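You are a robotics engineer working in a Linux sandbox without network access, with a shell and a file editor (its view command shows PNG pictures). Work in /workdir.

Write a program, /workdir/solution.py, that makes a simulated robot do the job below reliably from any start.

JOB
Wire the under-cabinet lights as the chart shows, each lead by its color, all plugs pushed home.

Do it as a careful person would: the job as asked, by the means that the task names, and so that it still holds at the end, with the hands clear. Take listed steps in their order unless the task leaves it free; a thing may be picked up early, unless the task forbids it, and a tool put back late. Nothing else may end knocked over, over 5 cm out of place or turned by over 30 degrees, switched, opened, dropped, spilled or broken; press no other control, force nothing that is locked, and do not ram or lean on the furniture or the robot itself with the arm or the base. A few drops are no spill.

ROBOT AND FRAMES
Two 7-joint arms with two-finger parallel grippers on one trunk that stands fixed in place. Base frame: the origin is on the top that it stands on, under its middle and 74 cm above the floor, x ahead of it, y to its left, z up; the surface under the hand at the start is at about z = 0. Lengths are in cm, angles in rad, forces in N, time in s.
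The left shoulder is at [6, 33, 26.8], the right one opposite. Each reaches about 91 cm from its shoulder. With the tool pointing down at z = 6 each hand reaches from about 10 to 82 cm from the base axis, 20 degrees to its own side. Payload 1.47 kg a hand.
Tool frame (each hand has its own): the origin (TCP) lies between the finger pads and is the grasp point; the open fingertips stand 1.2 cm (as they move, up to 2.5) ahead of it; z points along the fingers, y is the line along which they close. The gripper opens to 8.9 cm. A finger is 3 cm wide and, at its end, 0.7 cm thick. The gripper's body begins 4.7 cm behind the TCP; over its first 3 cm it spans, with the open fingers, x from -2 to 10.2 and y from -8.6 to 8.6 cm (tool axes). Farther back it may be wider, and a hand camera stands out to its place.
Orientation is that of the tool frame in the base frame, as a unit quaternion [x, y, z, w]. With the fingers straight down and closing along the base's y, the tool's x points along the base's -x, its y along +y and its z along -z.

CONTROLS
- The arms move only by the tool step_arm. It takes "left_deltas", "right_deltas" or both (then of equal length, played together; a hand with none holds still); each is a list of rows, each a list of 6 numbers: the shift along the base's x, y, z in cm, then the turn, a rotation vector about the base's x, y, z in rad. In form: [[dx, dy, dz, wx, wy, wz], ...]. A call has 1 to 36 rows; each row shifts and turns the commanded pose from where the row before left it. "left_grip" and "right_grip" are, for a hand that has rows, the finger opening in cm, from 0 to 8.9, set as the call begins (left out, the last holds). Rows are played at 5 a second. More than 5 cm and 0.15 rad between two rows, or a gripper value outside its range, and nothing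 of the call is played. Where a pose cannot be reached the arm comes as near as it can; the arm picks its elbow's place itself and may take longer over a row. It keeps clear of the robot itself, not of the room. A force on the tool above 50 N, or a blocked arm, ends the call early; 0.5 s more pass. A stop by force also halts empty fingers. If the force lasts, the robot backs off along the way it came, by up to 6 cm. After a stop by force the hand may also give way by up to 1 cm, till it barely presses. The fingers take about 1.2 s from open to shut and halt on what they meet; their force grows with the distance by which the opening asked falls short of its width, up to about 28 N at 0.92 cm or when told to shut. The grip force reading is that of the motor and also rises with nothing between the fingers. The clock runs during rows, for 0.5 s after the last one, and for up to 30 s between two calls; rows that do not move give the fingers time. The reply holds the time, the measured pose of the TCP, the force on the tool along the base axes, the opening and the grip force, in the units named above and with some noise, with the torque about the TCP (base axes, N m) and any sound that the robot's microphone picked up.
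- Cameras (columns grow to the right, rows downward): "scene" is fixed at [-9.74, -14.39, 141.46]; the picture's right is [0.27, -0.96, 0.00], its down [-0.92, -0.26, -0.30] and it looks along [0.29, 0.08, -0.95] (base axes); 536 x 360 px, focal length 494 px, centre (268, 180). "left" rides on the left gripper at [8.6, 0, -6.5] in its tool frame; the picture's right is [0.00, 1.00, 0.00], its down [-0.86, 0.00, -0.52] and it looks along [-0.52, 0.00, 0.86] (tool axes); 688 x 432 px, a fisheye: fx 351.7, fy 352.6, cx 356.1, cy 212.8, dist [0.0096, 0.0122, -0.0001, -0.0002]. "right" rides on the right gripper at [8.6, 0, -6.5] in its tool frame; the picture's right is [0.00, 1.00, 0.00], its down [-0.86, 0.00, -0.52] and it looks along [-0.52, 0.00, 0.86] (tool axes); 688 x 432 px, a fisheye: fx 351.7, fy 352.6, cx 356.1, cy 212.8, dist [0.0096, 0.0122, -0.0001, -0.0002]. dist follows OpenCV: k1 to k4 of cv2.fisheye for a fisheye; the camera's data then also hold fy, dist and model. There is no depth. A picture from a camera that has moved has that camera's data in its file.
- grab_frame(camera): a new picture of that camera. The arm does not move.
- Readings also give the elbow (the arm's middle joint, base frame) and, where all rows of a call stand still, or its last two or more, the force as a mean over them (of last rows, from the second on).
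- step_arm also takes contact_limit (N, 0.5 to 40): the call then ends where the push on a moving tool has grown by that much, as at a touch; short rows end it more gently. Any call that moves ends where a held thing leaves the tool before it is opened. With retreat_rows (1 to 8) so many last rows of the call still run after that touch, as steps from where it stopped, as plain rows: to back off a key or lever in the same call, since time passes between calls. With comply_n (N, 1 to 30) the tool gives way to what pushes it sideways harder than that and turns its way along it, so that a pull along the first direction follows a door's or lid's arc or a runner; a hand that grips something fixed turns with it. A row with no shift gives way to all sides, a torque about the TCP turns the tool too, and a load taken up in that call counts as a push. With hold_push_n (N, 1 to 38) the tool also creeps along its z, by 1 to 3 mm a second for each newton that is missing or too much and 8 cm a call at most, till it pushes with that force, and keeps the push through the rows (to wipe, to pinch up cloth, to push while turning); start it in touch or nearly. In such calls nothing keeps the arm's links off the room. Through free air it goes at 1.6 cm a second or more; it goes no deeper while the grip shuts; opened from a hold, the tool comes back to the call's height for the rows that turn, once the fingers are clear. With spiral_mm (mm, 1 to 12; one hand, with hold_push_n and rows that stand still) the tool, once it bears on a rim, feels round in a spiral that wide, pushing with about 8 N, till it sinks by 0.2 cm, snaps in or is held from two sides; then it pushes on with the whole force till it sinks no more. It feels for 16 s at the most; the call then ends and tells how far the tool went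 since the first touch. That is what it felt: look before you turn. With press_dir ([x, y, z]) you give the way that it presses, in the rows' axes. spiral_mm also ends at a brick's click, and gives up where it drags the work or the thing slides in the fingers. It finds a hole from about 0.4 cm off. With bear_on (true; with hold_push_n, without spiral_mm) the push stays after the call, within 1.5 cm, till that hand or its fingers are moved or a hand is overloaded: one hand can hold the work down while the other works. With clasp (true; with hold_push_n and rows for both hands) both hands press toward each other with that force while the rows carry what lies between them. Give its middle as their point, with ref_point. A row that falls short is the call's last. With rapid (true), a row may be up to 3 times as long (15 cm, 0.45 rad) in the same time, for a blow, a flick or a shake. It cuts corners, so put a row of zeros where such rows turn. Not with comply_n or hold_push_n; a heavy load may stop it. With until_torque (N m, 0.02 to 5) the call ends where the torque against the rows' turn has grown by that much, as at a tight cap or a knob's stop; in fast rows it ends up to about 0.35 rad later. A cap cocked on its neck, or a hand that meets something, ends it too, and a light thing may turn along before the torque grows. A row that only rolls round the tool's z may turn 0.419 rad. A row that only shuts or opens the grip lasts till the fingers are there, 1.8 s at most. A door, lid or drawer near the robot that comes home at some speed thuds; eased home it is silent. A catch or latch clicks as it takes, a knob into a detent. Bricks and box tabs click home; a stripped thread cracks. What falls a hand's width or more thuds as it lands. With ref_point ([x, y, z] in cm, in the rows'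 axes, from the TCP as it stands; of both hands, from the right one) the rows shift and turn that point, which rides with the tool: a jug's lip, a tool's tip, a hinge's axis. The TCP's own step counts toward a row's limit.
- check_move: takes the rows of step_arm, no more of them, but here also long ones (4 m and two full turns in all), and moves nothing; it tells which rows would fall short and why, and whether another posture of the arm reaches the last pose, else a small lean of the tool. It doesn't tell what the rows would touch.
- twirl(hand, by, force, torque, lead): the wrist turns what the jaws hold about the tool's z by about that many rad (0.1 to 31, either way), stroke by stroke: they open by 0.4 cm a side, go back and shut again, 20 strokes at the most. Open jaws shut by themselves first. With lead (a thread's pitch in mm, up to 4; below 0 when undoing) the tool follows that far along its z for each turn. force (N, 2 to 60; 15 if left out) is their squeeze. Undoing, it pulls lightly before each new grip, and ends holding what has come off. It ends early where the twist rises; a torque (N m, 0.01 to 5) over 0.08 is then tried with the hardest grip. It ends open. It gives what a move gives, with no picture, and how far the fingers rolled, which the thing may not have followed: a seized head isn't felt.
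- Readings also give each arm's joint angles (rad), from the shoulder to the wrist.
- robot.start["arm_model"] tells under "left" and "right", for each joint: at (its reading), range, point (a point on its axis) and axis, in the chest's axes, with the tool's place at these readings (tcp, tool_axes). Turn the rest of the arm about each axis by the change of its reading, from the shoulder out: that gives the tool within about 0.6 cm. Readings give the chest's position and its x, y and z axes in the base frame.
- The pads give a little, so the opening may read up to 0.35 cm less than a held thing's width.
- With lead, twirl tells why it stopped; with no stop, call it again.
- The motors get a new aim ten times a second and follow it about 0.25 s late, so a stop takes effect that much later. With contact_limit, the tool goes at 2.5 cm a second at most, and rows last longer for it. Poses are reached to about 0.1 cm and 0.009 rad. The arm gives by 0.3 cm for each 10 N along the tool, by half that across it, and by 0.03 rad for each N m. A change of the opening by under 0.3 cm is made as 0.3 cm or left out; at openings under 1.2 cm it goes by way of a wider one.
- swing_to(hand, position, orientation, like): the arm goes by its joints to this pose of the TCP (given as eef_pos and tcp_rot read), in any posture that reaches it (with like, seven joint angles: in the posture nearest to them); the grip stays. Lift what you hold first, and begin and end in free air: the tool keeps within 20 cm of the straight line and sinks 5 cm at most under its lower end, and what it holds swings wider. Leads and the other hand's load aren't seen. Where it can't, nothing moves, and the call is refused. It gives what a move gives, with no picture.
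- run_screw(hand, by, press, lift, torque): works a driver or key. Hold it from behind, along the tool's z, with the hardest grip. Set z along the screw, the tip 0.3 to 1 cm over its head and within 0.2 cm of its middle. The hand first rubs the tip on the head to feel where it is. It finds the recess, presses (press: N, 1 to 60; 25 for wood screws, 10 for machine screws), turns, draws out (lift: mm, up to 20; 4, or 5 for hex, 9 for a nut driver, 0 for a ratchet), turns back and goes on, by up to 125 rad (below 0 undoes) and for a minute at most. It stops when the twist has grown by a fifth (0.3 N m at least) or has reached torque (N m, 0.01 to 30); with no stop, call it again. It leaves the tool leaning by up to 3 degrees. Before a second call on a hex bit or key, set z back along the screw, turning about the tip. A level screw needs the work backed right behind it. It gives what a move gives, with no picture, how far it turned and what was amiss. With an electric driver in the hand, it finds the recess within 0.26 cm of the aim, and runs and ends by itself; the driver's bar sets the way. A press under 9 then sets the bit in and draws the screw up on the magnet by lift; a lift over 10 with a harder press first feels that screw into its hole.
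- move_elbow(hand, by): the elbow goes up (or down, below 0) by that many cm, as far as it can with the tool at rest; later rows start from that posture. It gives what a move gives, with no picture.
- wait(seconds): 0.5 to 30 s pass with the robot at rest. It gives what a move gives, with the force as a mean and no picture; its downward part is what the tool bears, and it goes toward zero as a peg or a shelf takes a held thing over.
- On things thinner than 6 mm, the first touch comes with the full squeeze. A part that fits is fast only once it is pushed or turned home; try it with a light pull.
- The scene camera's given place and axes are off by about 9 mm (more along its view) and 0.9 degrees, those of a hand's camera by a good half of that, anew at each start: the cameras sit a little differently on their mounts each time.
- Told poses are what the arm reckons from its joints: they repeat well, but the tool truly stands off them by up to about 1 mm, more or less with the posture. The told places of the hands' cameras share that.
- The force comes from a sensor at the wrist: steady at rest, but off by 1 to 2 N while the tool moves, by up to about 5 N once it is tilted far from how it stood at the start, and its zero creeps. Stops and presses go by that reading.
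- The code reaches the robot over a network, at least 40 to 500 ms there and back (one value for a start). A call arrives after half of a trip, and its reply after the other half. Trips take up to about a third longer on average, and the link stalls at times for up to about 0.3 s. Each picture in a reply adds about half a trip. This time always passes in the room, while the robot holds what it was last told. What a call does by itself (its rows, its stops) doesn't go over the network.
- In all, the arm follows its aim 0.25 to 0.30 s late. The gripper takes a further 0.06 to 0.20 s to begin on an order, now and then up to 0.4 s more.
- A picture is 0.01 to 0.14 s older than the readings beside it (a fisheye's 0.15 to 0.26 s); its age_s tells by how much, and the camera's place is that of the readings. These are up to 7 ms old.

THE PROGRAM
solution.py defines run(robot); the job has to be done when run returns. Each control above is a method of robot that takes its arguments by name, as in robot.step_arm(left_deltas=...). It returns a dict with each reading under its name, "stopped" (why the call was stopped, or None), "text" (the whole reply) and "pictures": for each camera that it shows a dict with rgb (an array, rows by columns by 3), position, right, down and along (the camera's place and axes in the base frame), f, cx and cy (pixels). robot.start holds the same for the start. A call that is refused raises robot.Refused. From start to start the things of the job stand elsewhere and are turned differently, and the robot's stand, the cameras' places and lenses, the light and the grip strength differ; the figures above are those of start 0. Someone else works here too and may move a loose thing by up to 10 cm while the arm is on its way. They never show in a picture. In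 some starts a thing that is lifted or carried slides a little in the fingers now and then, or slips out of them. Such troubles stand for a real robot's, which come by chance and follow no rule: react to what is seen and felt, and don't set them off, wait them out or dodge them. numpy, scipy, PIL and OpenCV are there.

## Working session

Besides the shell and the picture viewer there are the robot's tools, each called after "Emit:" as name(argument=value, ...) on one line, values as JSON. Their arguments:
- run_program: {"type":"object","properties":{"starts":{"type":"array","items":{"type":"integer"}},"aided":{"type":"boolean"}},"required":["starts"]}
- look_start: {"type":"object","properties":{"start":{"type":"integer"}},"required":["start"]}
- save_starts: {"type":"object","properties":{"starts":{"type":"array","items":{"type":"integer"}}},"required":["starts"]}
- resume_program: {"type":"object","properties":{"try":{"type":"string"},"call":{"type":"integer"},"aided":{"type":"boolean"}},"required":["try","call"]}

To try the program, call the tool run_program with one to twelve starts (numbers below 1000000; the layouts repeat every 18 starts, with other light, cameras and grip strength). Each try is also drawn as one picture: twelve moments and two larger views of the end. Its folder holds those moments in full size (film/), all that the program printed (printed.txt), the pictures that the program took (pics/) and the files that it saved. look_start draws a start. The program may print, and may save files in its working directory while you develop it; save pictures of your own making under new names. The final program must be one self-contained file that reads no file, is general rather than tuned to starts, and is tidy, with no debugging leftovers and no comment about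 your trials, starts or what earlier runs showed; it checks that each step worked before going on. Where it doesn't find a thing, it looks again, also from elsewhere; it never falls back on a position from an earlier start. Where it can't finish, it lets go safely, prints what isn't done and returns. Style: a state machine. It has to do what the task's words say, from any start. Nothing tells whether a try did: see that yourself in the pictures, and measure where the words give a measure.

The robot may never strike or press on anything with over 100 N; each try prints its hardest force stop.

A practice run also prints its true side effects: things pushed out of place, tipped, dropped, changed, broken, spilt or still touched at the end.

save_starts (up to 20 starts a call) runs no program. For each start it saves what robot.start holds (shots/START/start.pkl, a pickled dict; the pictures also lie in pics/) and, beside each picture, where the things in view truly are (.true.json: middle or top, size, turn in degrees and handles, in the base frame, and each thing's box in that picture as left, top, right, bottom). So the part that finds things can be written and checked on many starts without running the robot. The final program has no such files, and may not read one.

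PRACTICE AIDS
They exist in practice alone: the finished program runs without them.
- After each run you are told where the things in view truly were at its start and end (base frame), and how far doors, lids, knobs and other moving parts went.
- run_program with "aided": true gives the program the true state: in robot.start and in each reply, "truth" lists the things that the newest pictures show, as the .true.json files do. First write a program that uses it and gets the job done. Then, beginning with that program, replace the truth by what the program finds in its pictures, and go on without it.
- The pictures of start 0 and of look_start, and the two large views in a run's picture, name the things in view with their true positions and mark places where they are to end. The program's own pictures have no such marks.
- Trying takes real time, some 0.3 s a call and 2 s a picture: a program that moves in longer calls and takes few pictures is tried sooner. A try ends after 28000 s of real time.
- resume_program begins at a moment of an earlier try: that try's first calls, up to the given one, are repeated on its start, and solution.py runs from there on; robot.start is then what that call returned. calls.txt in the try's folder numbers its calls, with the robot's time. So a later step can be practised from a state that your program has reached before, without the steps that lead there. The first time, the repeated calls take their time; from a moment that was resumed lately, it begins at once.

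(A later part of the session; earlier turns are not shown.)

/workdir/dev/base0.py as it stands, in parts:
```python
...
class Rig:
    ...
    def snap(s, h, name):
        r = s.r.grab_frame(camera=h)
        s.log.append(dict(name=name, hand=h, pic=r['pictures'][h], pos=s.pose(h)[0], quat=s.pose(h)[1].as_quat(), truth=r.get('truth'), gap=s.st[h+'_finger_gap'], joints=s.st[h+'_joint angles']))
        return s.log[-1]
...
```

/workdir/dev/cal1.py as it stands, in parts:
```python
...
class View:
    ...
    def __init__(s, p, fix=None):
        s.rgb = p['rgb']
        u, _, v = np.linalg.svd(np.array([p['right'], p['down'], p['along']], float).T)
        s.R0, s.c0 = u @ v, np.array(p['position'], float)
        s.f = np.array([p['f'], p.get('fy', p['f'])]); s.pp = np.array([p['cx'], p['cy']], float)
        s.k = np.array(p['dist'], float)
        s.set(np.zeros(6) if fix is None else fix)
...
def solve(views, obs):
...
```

View /workdir/dev/m.png

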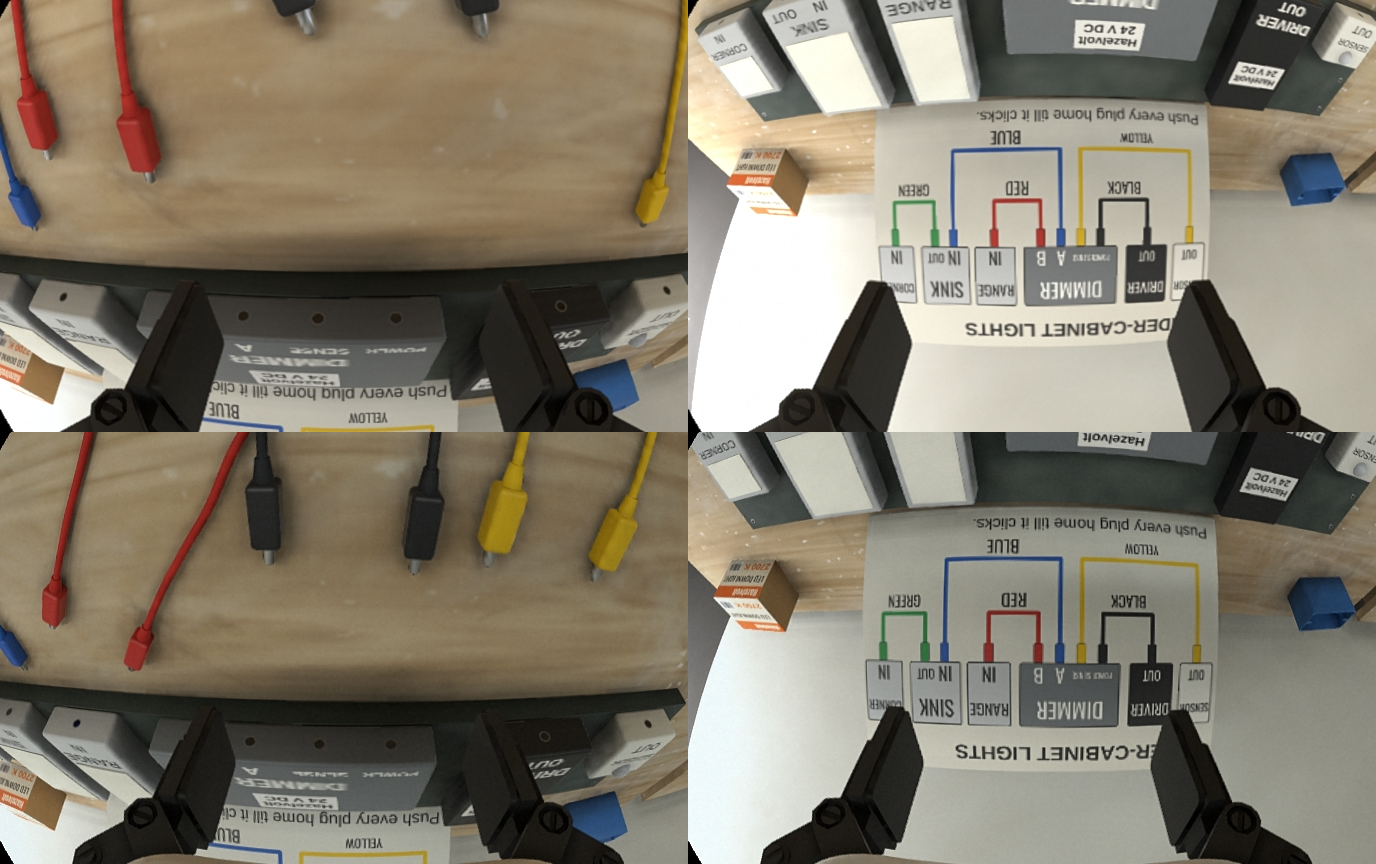

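```bash
cd /workdir; cat > dev/main.py <<'E'
"""Wire the under-cabinet lights as the chart shows.

The hands find the board, calibrate their cameras on it, read the chart and locate the sockets.
Then plug after plug is picked from the bench, checked in the fingers and pushed home. A plug that
cannot be gripped where it lies is first pulled into the open. At the end every socket is inspected.

Lengths are in cm, angles in rad, all in the base frame. The "heading" of a hand is the direction of
its x axis (the camera's side) seen from above; a plug is held with its pin along the heading.
"""
from collections import Counter
from dataclasses import dataclass, replace
from itertools import combinations, product

import cv2
import numpy as np
from scipy.optimize import least_squares
from scipy.spatial.transform import Rotation

# The robot.
SIDE = {'left': 1, 'right': -1}
OTHER_HAND = {'left': 'right', 'right': 'left'}
SHOULDER = {'left': np.array([6.0, 33.0]), 'right': np.array([6.0, -33.0])}
ELBOW_UP = [0.0, -0.5, 0.0, 2.4, 0.0, 1.2, 0.0]
FINGERS_DOWN = Rotation.from_quat([1, 0, 0, 0])
CAMERA_MOUNT = np.array([8.6, 0.0, -6.5])
CAMERA_TILT = 0.542
WRIST_LENGTH = 25.0
WRIST_RANGE = 2.6           # how far the heading may turn from the line shoulder - wrist
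REACH = (19.0, 68.0)        # from the shoulder's axis, with the fingers on the bench
FINGERTIP = 2.5             # ahead of the TCP while the fingers are nearly shut
FINGER_HALF_WIDTH = 1.5
FINGER_THICKNESS = 0.8
UP = np.array([0.0, 0.0, 1.0])

# The plugs, measured from the middle of the body.
BODY_HALF = 1.3
PLUG_RADIUS = 0.6
PIN_TIP = 2.3
SLEEVE_END = -2.3
CORD_REACH = 30.0
HOLE_RADIUS = 0.33

# Handling.
OPENING = 2.2
GRIP_Z = FINGERTIP + 0.2
HIGH_GRIP_Z = FINGERTIP + 0.55   # passes over cords that lie beside the plug
CARRY_Z = 8.0
TOUCH_FORCE = 5.0
PUSH_FORCE = 24.0
MAX_ROUNDS = 60

# Colours: a lead's log(r/g), log(b/g) against the bench, and what an ink absorbs of r, g, b.
LEAD_CHROMA = {'yellow': (0.07, -1.2), 'red': (1.0, 0.1), 'blue': (-0.62, 0.81), 'green': (-0.93, -0.38)}
INKS = {'yellow': (0.1, 0.25, 1.0), 'red': (0.15, 1.0, 1.0), 'blue': (1.0, 0.7, 0.2),
        'green': (1.0, 0.35, 0.8), 'black': (1.0, 1.0, 1.0)}


# ---------------------------------------------------------------- geometry

def unit(angle):
    return np.array([np.cos(angle), np.sin(angle)])


def angle_of(vector):
    return float(np.arctan2(vector[1], vector[0]))


def wrap(angle):
    return (angle + np.pi) % (2 * np.pi) - np.pi


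def distance(a, b):
    return float(np.linalg.norm(np.subtract(a, b)))


def distance_to_segment(point, a, b):
    share = np.clip((point - a) @ (b - a) / max((b - a) @ (b - a), 1e-9), 0, 1)
    return distance(point, a + share * (b - a))


def rectangle(centre, heading, back, front, half_width):
    """The corners of a rectangle that lies along heading."""
    local = np.array([[back, -half_width], [front, -half_width], [front, half_width], [back, half_width]])
    return centre + local @ np.array([unit(heading), unit(heading + np.pi / 2)])


def prism(outline, low, high):
    return np.array([[*corner, z] for corner in outline for z in (low, high)])


def disc(radius):
    size = 2 * int(round(radius)) + 1
    return cv2.getStructuringElement(cv2.MORPH_ELLIPSE, (size, size))


def fill_hull(image, pixels):
    hull = cv2.convexHull(np.round(np.clip(pixels, -9000, 9000) * 16).astype(np.int32))
    return cv2.fillConvexPoly(image, hull, 1, shift=4)


@dataclass
class Pose:
    """A pose of the TCP; without pitch and roll the fingers point straight down."""
    pos: np.ndarray
    heading: float
    pitch: float = 0.0
    roll: float = 0.0

    @property
    def rot(self):
        return Rotation.from_euler('ZYX', [self.heading, self.pitch, self.roll]) * FINGERS_DOWN

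    def at_height(self, z):
        return replace(self, pos=np.r_[self.pos[:2], z])

    def advanced(self, by):
        return replace(self, pos=self.pos + by * np.r_[unit(self.heading), 0.0])

    def azimuth(self, hand):
        wrist = self.pos - self.rot.apply([0, 0, WRIST_LENGTH])
        return angle_of(wrist[:2] - SHOULDER[hand])

    def twist(self, hand):
        return wrap(self.heading - self.azimuth(hand))


def camera_on(target, away, heading, tilt, roll=0.0):
    """The pose from which a hand's camera looks at target, leaning by tilt from straight down."""
    pose = Pose(target, heading, tilt - CAMERA_TILT, roll)
    axis = np.array([-np.sin(CAMERA_TILT), 0.0, np.cos(CAMERA_TILT)])
    return replace(pose, pos=target - pose.rot.apply(CAMERA_MOUNT + away * axis))


def can_reach(hand, point, heading):
    arm = point - SHOULDER[hand]
    return REACH[0] < np.linalg.norm(arm) < REACH[1] and abs(wrap(heading - angle_of(arm))) < WRIST_RANGE


@dataclass
class Board:
    """The board's front: its middle, the direction into the sockets, and its length."""
    middle: np.ndarray
    heading: float
    length: float

    def point(self, depth, left, z):
        """Base coordinates of points so far behind the front and to the left of its middle."""
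        depth, left, z = (a[..., None] for a in np.broadcast_arrays(depth, left, z))
        flat = self.middle + depth * unit(self.heading) + left * unit(self.heading + np.pi / 2)
        return np.concatenate([flat, z], -1)

    def depth(self, point):
        return (point[..., :2] - self.middle) @ unit(self.heading)

    def left(self, point):
        return (point[..., :2] - self.middle) @ unit(self.heading + np.pi / 2)

    def outline(self):
        return rectangle(self.middle, self.heading, -0.3, 25.0, self.length / 2 + 2)


@dataclass(eq=False)
class Socket:
    pos: np.ndarray
    heading: float
    colour: str
    filled: bool = False

    def plug_centre(self):
        return self.pos[:2] - BODY_HALF * unit(self.heading)

    def plug_outline(self):
        return rectangle(self.plug_centre(), self.heading, SLEEVE_END, BODY_HALF, PLUG_RADIUS + 0.2)


@dataclass(eq=False)
class Plug:
    colour: str
    centre: np.ndarray
    heading: float
    score: float
    chart: 'BenchMap'


@dataclass
class Grip:
    """Where to take a lead: 'firm' on the plug and fit for pushing, 'body' on the plug, or 'cord'."""
    kind: str
    point: np.ndarray
    heading: float
    along: float            # from the plug's middle towards its pin
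    opening: float
    z: float
    clutter: float = 0.0    # cm2 of other things under the fingers

    def pose(self):
        return Pose(np.r_[self.point, self.z], self.heading)


# ---------------------------------------------------------------- camera and arms

class View:
    """A fisheye picture with its camera. A mount is a shift and a turn in the camera's own axes."""

    def __init__(self, picture, tool, gap, mount):
        self.rgb = np.ascontiguousarray(picture['rgb'])
        u, _, v = np.linalg.svd(np.array([picture['right'], picture['down'], picture['along']], float).T)
        self.told_axes, self.told_eye = u @ v, np.array(picture['position'], float)
        self.focal = np.array([picture['f'], picture['fy']])
        self.middle = np.array([picture['cx'], picture['cy']])
        self.lens = np.r_[np.array(picture['dist'])[::-1], 1.0]
        self.set_mount(np.zeros(6) if mount is None else mount)
        self.clear = self.unobstructed(tool, gap, 40 if mount is None else 3)

    def set_mount(self, mount):
        self.eye = self.told_eye + self.told_axes @ mount[:3]
        self.axes = self.told_axes @ Rotation.from_rotvec(mount[3:]).as_matrix()

    def project(self, points):
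        local = (points - self.eye) @ self.axes
        radius = np.hypot(local[..., 0], local[..., 1]) + 1e-12
        angle = np.arctan2(radius, local[..., 2])
        scale = angle * np.polyval(self.lens, angle ** 2) / radius
        return local[..., :2] * scale[..., None] * self.focal + self.middle

    def rays(self, pixels):
        """The directions of pixels in the camera's own axes."""
        flat = (pixels - self.middle) / self.focal
        angle = radius = np.linalg.norm(flat, axis=-1) + 1e-12
        for _ in range(6):
            angle = radius / np.polyval(self.lens, angle ** 2)
        return np.concatenate([flat * (np.sin(angle) / radius)[..., None], np.cos(angle)[..., None]], -1)

    def unobstructed(self, tool, gap, margin):
        """The pixels that lie inside the lens's circle and are not hidden by the fingers."""
        hidden = np.zeros(self.rgb.shape[:2], np.uint8)
        parts = ((FINGERTIP + 0.05, 0.8, FINGER_THICKNESS), (0.9, -1.6, 1.45), (-1.0, -4.0, 4.5))
        for side, (front, back, thickness) in product((1, -1), parts):
            corners = product((-FINGER_HALF_WIDTH, FINGER_HALF_WIDTH),
                              (side * gap / 2, side * (gap / 2 + thickness)), (front, back))
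            fill_hull(hidden, self.project(tool.pos + tool.rot.apply(list(corners))))
        rows, columns = np.indices(hidden.shape)
        inside = np.hypot(columns - self.middle[0], rows - self.middle[1]) < 1.03 * self.focal[0]
        return (inside & (cv2.dilate(hidden, disc(margin)) == 0)).astype(np.uint8)

    def sample(self, points):
        """The colours at a grid of points, and which of the points are in plain view."""
        pixels = self.project(points).astype(np.float32)
        colours = cv2.remap(self.rgb, pixels, None, cv2.INTER_CUBIC, borderMode=cv2.BORDER_REPLICATE)
        return colours, cv2.remap(self.clear, pixels, None, cv2.INTER_NEAREST) > 0


class Rig:
    """The robot with its latest readings."""

    def __init__(self, robot):
        self.robot = robot
        self.reply = robot.start
        self.mounts = {}

    def pose(self, hand):
        angles = (Rotation.from_quat(self.reply[f'{hand}_tcp_rot']) * FINGERS_DOWN.inv()).as_euler('ZYX')
        return Pose(np.array(self.reply[f'{hand}_eef_pos'], float), *angles)

    def gap(self, hand):
        return self.reply[f'{hand}_finger_gap']

    def heard(self, sound):
        return sound in str(self.reply.get('heard'))

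    def is_at(self, hand, goal, tolerance):
        pose = self.pose(hand)
        return distance(pose.pos, goal.pos) < tolerance and (pose.rot * goal.rot.inv()).magnitude() < tolerance / 8

    def move(self, goals, limit=None, stride=3.0, tolerance=0.3):
        """Move hands in straight lines, turning each wrist the way that stays within its range."""
        def coordinates(hand, pose):
            return np.r_[pose.pos, pose.azimuth(hand) + pose.twist(hand), pose.pitch, pose.roll]

        ends = {hand: (coordinates(hand, self.pose(hand)), coordinates(hand, goal)) for hand, goal in goals.items()}
        count = 1 + int(max(max(distance(a[:3], b[:3]) / stride, np.abs(b - a)[3:].sum() / 0.13)
                            for a, b in ends.values()))
        rows = {}
        for hand, (a, b) in ends.items():
            poses = [Pose(c[:3], *c[3:]) for c in np.linspace(a, b, count + 1)]
            rows[hand] = [np.r_[q.pos - p.pos, (q.rot * p.rot.inv()).as_rotvec()].tolist()
                          for p, q in zip(poses, poses[1:])] + [[0.0] * 6] * 2
        options = {} if limit is None else {'contact_limit': limit}
        for first in range(0, count + 2, 36):
            self.reply = self.robot.step_arm(**{f'{hand}_deltas': rows[hand][first:first + 36] for hand in rows},
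                                             **options)
            if self.reply['stopped']:
                return False
        return all(self.is_at(hand, goal, tolerance) for hand, goal in goals.items())

    def feel(self, hand, goal, stride=1.0):
        """Move one hand, stopping at a touch."""
        return self.move({hand: goal}, TOUCH_FORCE, stride)

    def settle(self, hand, goal):
        """Move one hand and take out the error that is left."""
        if self.feel(hand, goal) and not self.is_at(hand, goal, 0.08):
            self.feel(hand, goal)
        return self.is_at(hand, goal, 0.3)

    def swing(self, hand, goal):
        """Go to a pose in free air by the joints, ending with the elbow up."""
        like = np.array(ELBOW_UP)
        like[0], like[6] = -SIDE[hand] * goal.azimuth(hand), SIDE[hand] * goal.twist(hand)
        try:
            self.reply = self.robot.swing_to(hand=hand, position=goal.pos.tolist(),
                                             orientation=goal.rot.as_quat().tolist(), like=like.tolist())
        except self.robot.Refused:
            return self.move({hand: goal}, tolerance=1.0)
        return self.is_at(hand, goal, 1.0)

    def set_grip(self, hand, opening):
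        self.reply = self.robot.step_arm(**{f'{hand}_deltas': [[0.0] * 6] * 5, f'{hand}_grip': opening})

    def push(self, hand, heading):
        """Press level along heading, feeling round for the hole."""
        self.reply = self.robot.step_arm(**{f'{hand}_deltas': [[0.0] * 6] * 4}, hold_push_n=PUSH_FORCE,
                                         spiral_mm=5, press_dir=[*unit(heading).tolist(), 0.0])

    def look(self, hand):
        picture = self.robot.grab_frame(camera=hand)['pictures'][hand]
        return View(picture, self.pose(hand), self.gap(hand), self.mounts.get(hand))


# ---------------------------------------------------------------- finding the board, the sockets and the chart

def log_colours(rgb):
    return np.log(rgb.astype(np.float32) + 4)


def level_grid(centre, half, step, z):
    """Points on a level plane; rows run along x, columns along y."""
    x, y = np.meshgrid(*(c + np.arange(-h, h, step) for c, h in zip(centre, half)), indexing='ij')
    return np.dstack([x, y, np.full_like(x, z)])


def find_board(views):
    """The long dark plate across the bench, or None."""
    grid = level_grid((50, 0), (38, 75), 0.25, 2.0)
    dark, nearest = np.zeros(grid.shape[:2], bool), np.full(grid.shape[:2], np.inf)
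    for view in views:
        rgb, seen = view.sample(grid)
        light = log_colours(rgb).mean(-1)
        away = np.where(seen, np.linalg.norm(grid - view.eye, axis=-1), np.inf)
        dark = np.where(away < nearest, light < np.median(light[seen]) - 0.6, dark)
        nearest = np.minimum(away, nearest)
    dark = cv2.morphologyEx(dark.astype(np.uint8), cv2.MORPH_CLOSE, disc(1))
    count, labels = cv2.connectedComponents(cv2.morphologyEx(dark, cv2.MORPH_OPEN, disc(3)))
    for label in np.argsort(-np.bincount(labels.ravel(), minlength=count)[1:])[:5] + 1:
        centre, size, degrees = cv2.minAreaRect(grid[labels == label][:, :2].astype(np.float32))
        heading = wrap(2 * np.radians(degrees + (90 if size[0] > size[1] else 0))) / 2
        if 45 < max(size) < 110 and 8 < min(size) < 28 and abs(heading) < 0.7:
            return Board(centre - min(size) / 2 * unit(heading), heading, max(size))
    return None


def peak_offset(patch):
    """Where a sharp peak lies in the 3 x 3 patch round it (row, column), or None."""
    slope = np.array([patch[2, 1] - patch[0, 1], patch[1, 2] - patch[1, 0]]) / 2
    mixed = (patch[2, 2] + patch[0, 0] - patch[0, 2] - patch[2, 0]) / 4
    curve = np.array([[patch[2, 1] + patch[0, 1] - 2 * patch[1, 1], mixed],
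                      [mixed, patch[1, 2] + patch[1, 0] - 2 * patch[1, 1]]])
    return -np.linalg.solve(curve, slope) if np.linalg.eigvalsh(curve)[1] < -0.004 else None


def track_corners(views, anchor):
    """The pixels of corners of the first view in all views (corner, view, 2), NaN where not found."""
    step, half, search = 0.07, 11, 34
    grid = level_grid(anchor[:2], (16, 24), step, anchor[2])
    greys, usable = [], []
    for view in views:
        rgb, seen = view.sample(grid)
        greys.append(cv2.GaussianBlur(rgb.mean(-1).astype(np.float32), (0, 0), 1.0))
        usable.append(cv2.erode(seen.astype(np.uint8), np.ones((2 * half + 3,) * 2, np.uint8)))
    edge = half + search
    inner = np.pad(usable[0][edge:-edge, edge:-edge], edge)
    corners = cv2.goodFeaturesToTrack(greys[0], 250, 0.002, 14, mask=inner, blockSize=13)
    corners = [] if corners is None else corners[:, 0].astype(int)
    tracks = np.full((len(corners), len(views), 2), np.nan)
    for track, (column, row) in zip(tracks, corners):
        template = greys[0][row - half:row + half + 1, column - half:column + half + 1]
        for index, view in enumerate(views):
            window = greys[index][row - edge:row + edge + 1, column - edge:column + edge + 1]
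            match = cv2.matchTemplate(window, template, cv2.TM_CCOEFF_NORMED)
            a, b = np.unravel_index(match.argmax(), match.shape)
            found = (row + a - search, column + b - search)
            if match[a, b] > 0.88 and 0 < min(a, b) and max(a, b) < 2 * search and usable[index][found]:
                offset = peak_offset(match[a - 1:a + 2, b - 1:b + 2].astype(float))
                if offset is not None and np.abs(offset).max() < 1:
                    track[index] = view.project(grid[found] + step * np.r_[offset, 0.0])
    return tracks[np.isfinite(tracks[..., 0]).sum(1) >= 4]


def intersect(eyes, directions, weights):
    """The points nearest to bundles of rays, and the vector by which each ray misses its point."""
    across = np.eye(3) - directions[..., :, None] * directions[..., None, :]
    weighted = across * weights[..., None, None]
    points = np.linalg.solve(weighted.sum(-3) + 1e-9 * np.eye(3), (weighted @ eyes[..., None]).sum(-3))[..., 0]
    return points, (across @ (points[..., None, :] - eyes)[..., None])[..., 0]


def calibrate(views, anchor):
    """The camera's true mount: the one with which the rays to each corner meet. None if none does."""
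    tracks = track_corners(views, anchor)
    if len(tracks) < 25:
        return None
    seen = np.isfinite(tracks[..., 0])
    rays = [view.rays(np.nan_to_num(tracks[:, index])) for index, view in enumerate(views)]
    weights = seen.astype(float)

    def pixel_errors(mount):
        for view in views:
            view.set_mount(mount)
        eyes = np.array([view.eye for view in views])
        points, misses = intersect(eyes, np.stack([r @ view.axes.T for r, view in zip(rays, views)], 1), weights)
        return misses / np.linalg.norm(points[:, None] - eyes, axis=-1, keepdims=True) * views[0].focal[0]

    def residuals(mount):
        return np.r_[(pixel_errors(mount) * np.sqrt(weights)[..., None]).ravel(), mount[:3], mount[3:] / 0.02]

    mount = np.zeros(6)
    for scale in (8, 4, 2, 1, 0.7, 0.5, 0.5):
        mount = least_squares(residuals, mount, x_scale=[1, 1, 1, 0.03, 0.03, 0.03], max_nfev=6).x
        errors = np.linalg.norm(pixel_errors(mount), axis=-1)
        weights = seen * (1e-6 + 1 / (1 + (errors / scale) ** 2) ** 2)
    return mount if np.median(errors[seen]) < 0.7 and np.linalg.norm(mount[:3]) < 2.5 else None


def hole_sightings(view, board):
    """The directions in which a view shows a dark round hole in the board's front, and how clearly."""
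    step = 0.03
    left, z = np.meshgrid(board.left(view.eye) + np.arange(-22, 22, step), np.arange(1.0, 5.6, step))
    grid = board.point(0.0, left, z)
    rgb, seen = view.sample(grid)
    light = cv2.GaussianBlur(np.log(rgb.mean(-1).astype(np.float32) + 12), (0, 0), 1.5)

    def shifted(radius, angle):
        matrix = np.c_[np.eye(2), -radius / step * unit(angle)]
        return cv2.warpAffine(light, matrix, light.shape[::-1], borderMode=cv2.BORDER_REPLICATE)

    rims = [shifted(HOLE_RADIUS + 0.08, a) - shifted(HOLE_RADIUS - 0.1, a) for a in np.arange(16) * np.pi / 8]
    score = np.sort(rims, 0)[:6].mean(0) * cv2.erode(seen.astype(np.uint8), disc(15))
    peaks = (score == cv2.dilate(score, np.ones((31, 31), np.uint8))) & (score > 0.05)
    directions = grid[peaks] - view.eye
    return directions / np.linalg.norm(directions, axis=1, keepdims=True), np.minimum(score[peaks], 0.3)


def find_holes(views, board, wanted):
    """The wanted number of holes on one level line, from left to right, or None."""
    sightings = [(view.eye, *hole_sightings(view, board)) for view in views]
    sightings = [sighting for sighting in sightings if len(sighting[2])]
    eyes = np.array([sighting[0] for sighting in sightings])
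    candidates = []
    for (eye_a, rays_a, _), (eye_b, rays_b, _) in combinations(sightings, 2):
        pairs = np.array(list(product(rays_a, rays_b)))
        points, misses = intersect(np.array([eye_a, eye_b]), pairs, np.ones(pairs.shape[:2]))
        for point in points[(np.linalg.norm(misses[:, 0], axis=1) < 0.1) & (np.abs(board.depth(points)) < 3)]:
            rays, weights = [], []
            for eye, directions, scores in sightings:
                miss = np.linalg.norm(np.cross(directions, point - eye), axis=1)
                rays.append(directions[miss.argmin()])
                weights.append(scores[miss.argmin()] * (miss.min() < 0.2))
            candidates.append((sum(weights), intersect(eyes, np.array(rays), np.array(weights))[0]))
    holes, support = [], []
    for weight, point in sorted(candidates, key=lambda candidate: -candidate[0]):
        if weight > 0.2 and all(distance(point, hole) > 1.0 for hole in holes):
            holes.append(point)
            support.append(weight)
    if len(holes) < wanted:
        return None
    holes, support = np.array(holes), np.array(support)
    lines = [np.linalg.norm(np.cross(holes - a, b - a), axis=1) / distance(a, b) < 0.3
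             for a, b in combinations(holes[:2 * wanted], 2)]
    in_line = max(lines, key=lambda members: support[members].sum())
    holes, support = holes[in_line], support[in_line]
    if len(holes) < wanted or (len(holes) > wanted and support[wanted] > 0.5 * support[wanted - 1]):
        return None
    return np.array(sorted(holes[:wanted], key=lambda hole: -board.left(hole)))


def read_chart(view, board):
    """The colours of the lead ends that the chart draws into its row of devices, from left to right, or None.

    Just under the devices, which it draws in the board's order, a level line cuts every lead twice.
    """
    step = 0.07
    left, z = np.meshgrid(np.arange(32, -32, -step), np.arange(0, 28, 2 * step))
    rgb, seen = view.sample(board.point(25.0, left, z))
    colours = cv2.GaussianBlur(log_colours(rgb), (0, 0), 1.0)
    ground = cv2.morphologyEx(colours, cv2.MORPH_CLOSE, np.ones((1, int(2.2 / step) | 1), np.uint8))
    off_paper = ground - np.median(ground[seen & (np.abs(left) < 12)], axis=0)
    on_paper = (np.ptp(off_paper, axis=-1) < 0.25) & (np.abs(off_paper.mean(-1)) < 0.6)
    absorbed = ground - colours
    inked = seen & on_paper & (absorbed.max(-1) > 0.5)
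    names, inks = list(INKS), np.array([np.array(ink) / np.linalg.norm(ink) for ink in INKS.values()])
    votes = Counter()
    for row, strokes in zip(absorbed, inked):
        runs = np.flatnonzero(np.diff(np.r_[0, strokes, 0])).reshape(-1, 2)
        ends = tuple(names[(inks @ row[a:b].mean(0)).argmax()] for a, b in runs if (b - a) * step > 0.2)
        if set(Counter(ends).values()) == {2}:
            votes[ends] += 1
    complete = [ends for ends in votes if len(ends) == 2 * len(INKS) and votes[ends] >= 8]
    return max(complete, key=votes.get, default=None)


# ---------------------------------------------------------------- finding and gripping plugs

class BenchMap:
    """A view laid out on a level plane, sorted into bench, metal and the colours of the leads.

    Solids are convex things, given by their corners, that hide the bench and are in the fingers' way.
    """

    def __init__(self, view, centre, half, step, z, solids):
        self.eye, self.step, self.z, self.solids = view.eye, step, z, solids
        grid = level_grid(centre, half, step, z)
        self.origin = grid[0, 0, :2]
        rgb, seen = view.sample(grid)
        hidden = self.blank()
        for solid in solids:
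            fill_hull(hidden, self.pixel(self.on_plane(solid)))
        self.seen = seen & (hidden == 0)
        contrast = self.against_bench(log_colours(rgb))
        chroma, light = contrast[..., [0, 2]] - contrast[..., [1]], contrast.mean(-1)
        leads = np.array(list(LEAD_CHROMA.values()), np.float32)
        lengths = np.linalg.norm(leads, axis=1)
        likeness = chroma @ (leads / lengths[:, None]).T
        self.masks = {}
        for index, colour in enumerate(LEAD_CHROMA):
            least = (0.55 if colour == 'blue' else 0.35) * lengths[index]    # grey looks bluish on wood
            self.masks[colour] = self.seen & (likeness.argmax(-1) == index) & (likeness[..., index] > least)
        coloured = np.any(list(self.masks.values()), axis=0)
        self.masks['black'] = self.seen & ~coloured & (light < -0.62)
        self.leads = coloured | self.masks['black']
        self.metal = self.seen & ~self.leads & (chroma[..., 1] - chroma[..., 0] > 0.2)
        self.bench = self.seen & ~self.leads & ~self.metal

    def against_bench(self, colours):
        """Log colours less that of the bare bench around them."""
        contrast = colours - (np.median(colours[self.seen], axis=0) if self.seen.any() else 0)
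        bare = self.seen & (np.ptp(contrast, axis=-1) < 0.22) & (np.abs(contrast.mean(-1)) < 0.6)
        layers = np.dstack([contrast * bare[..., None], bare]).astype(np.float32)
        coarse = cv2.resize(layers, None, fx=self.step / 0.5, fy=self.step / 0.5, interpolation=cv2.INTER_AREA)
        smooth = cv2.resize(cv2.GaussianBlur(coarse, (0, 0), 3.0), bare.shape[::-1])
        return contrast - smooth[..., :3] / (smooth[..., 3:] + 1e-3)

    def blank(self):
        return np.zeros(self.origin_shape, np.uint8)
E
echo
```

```text
(no output)
```

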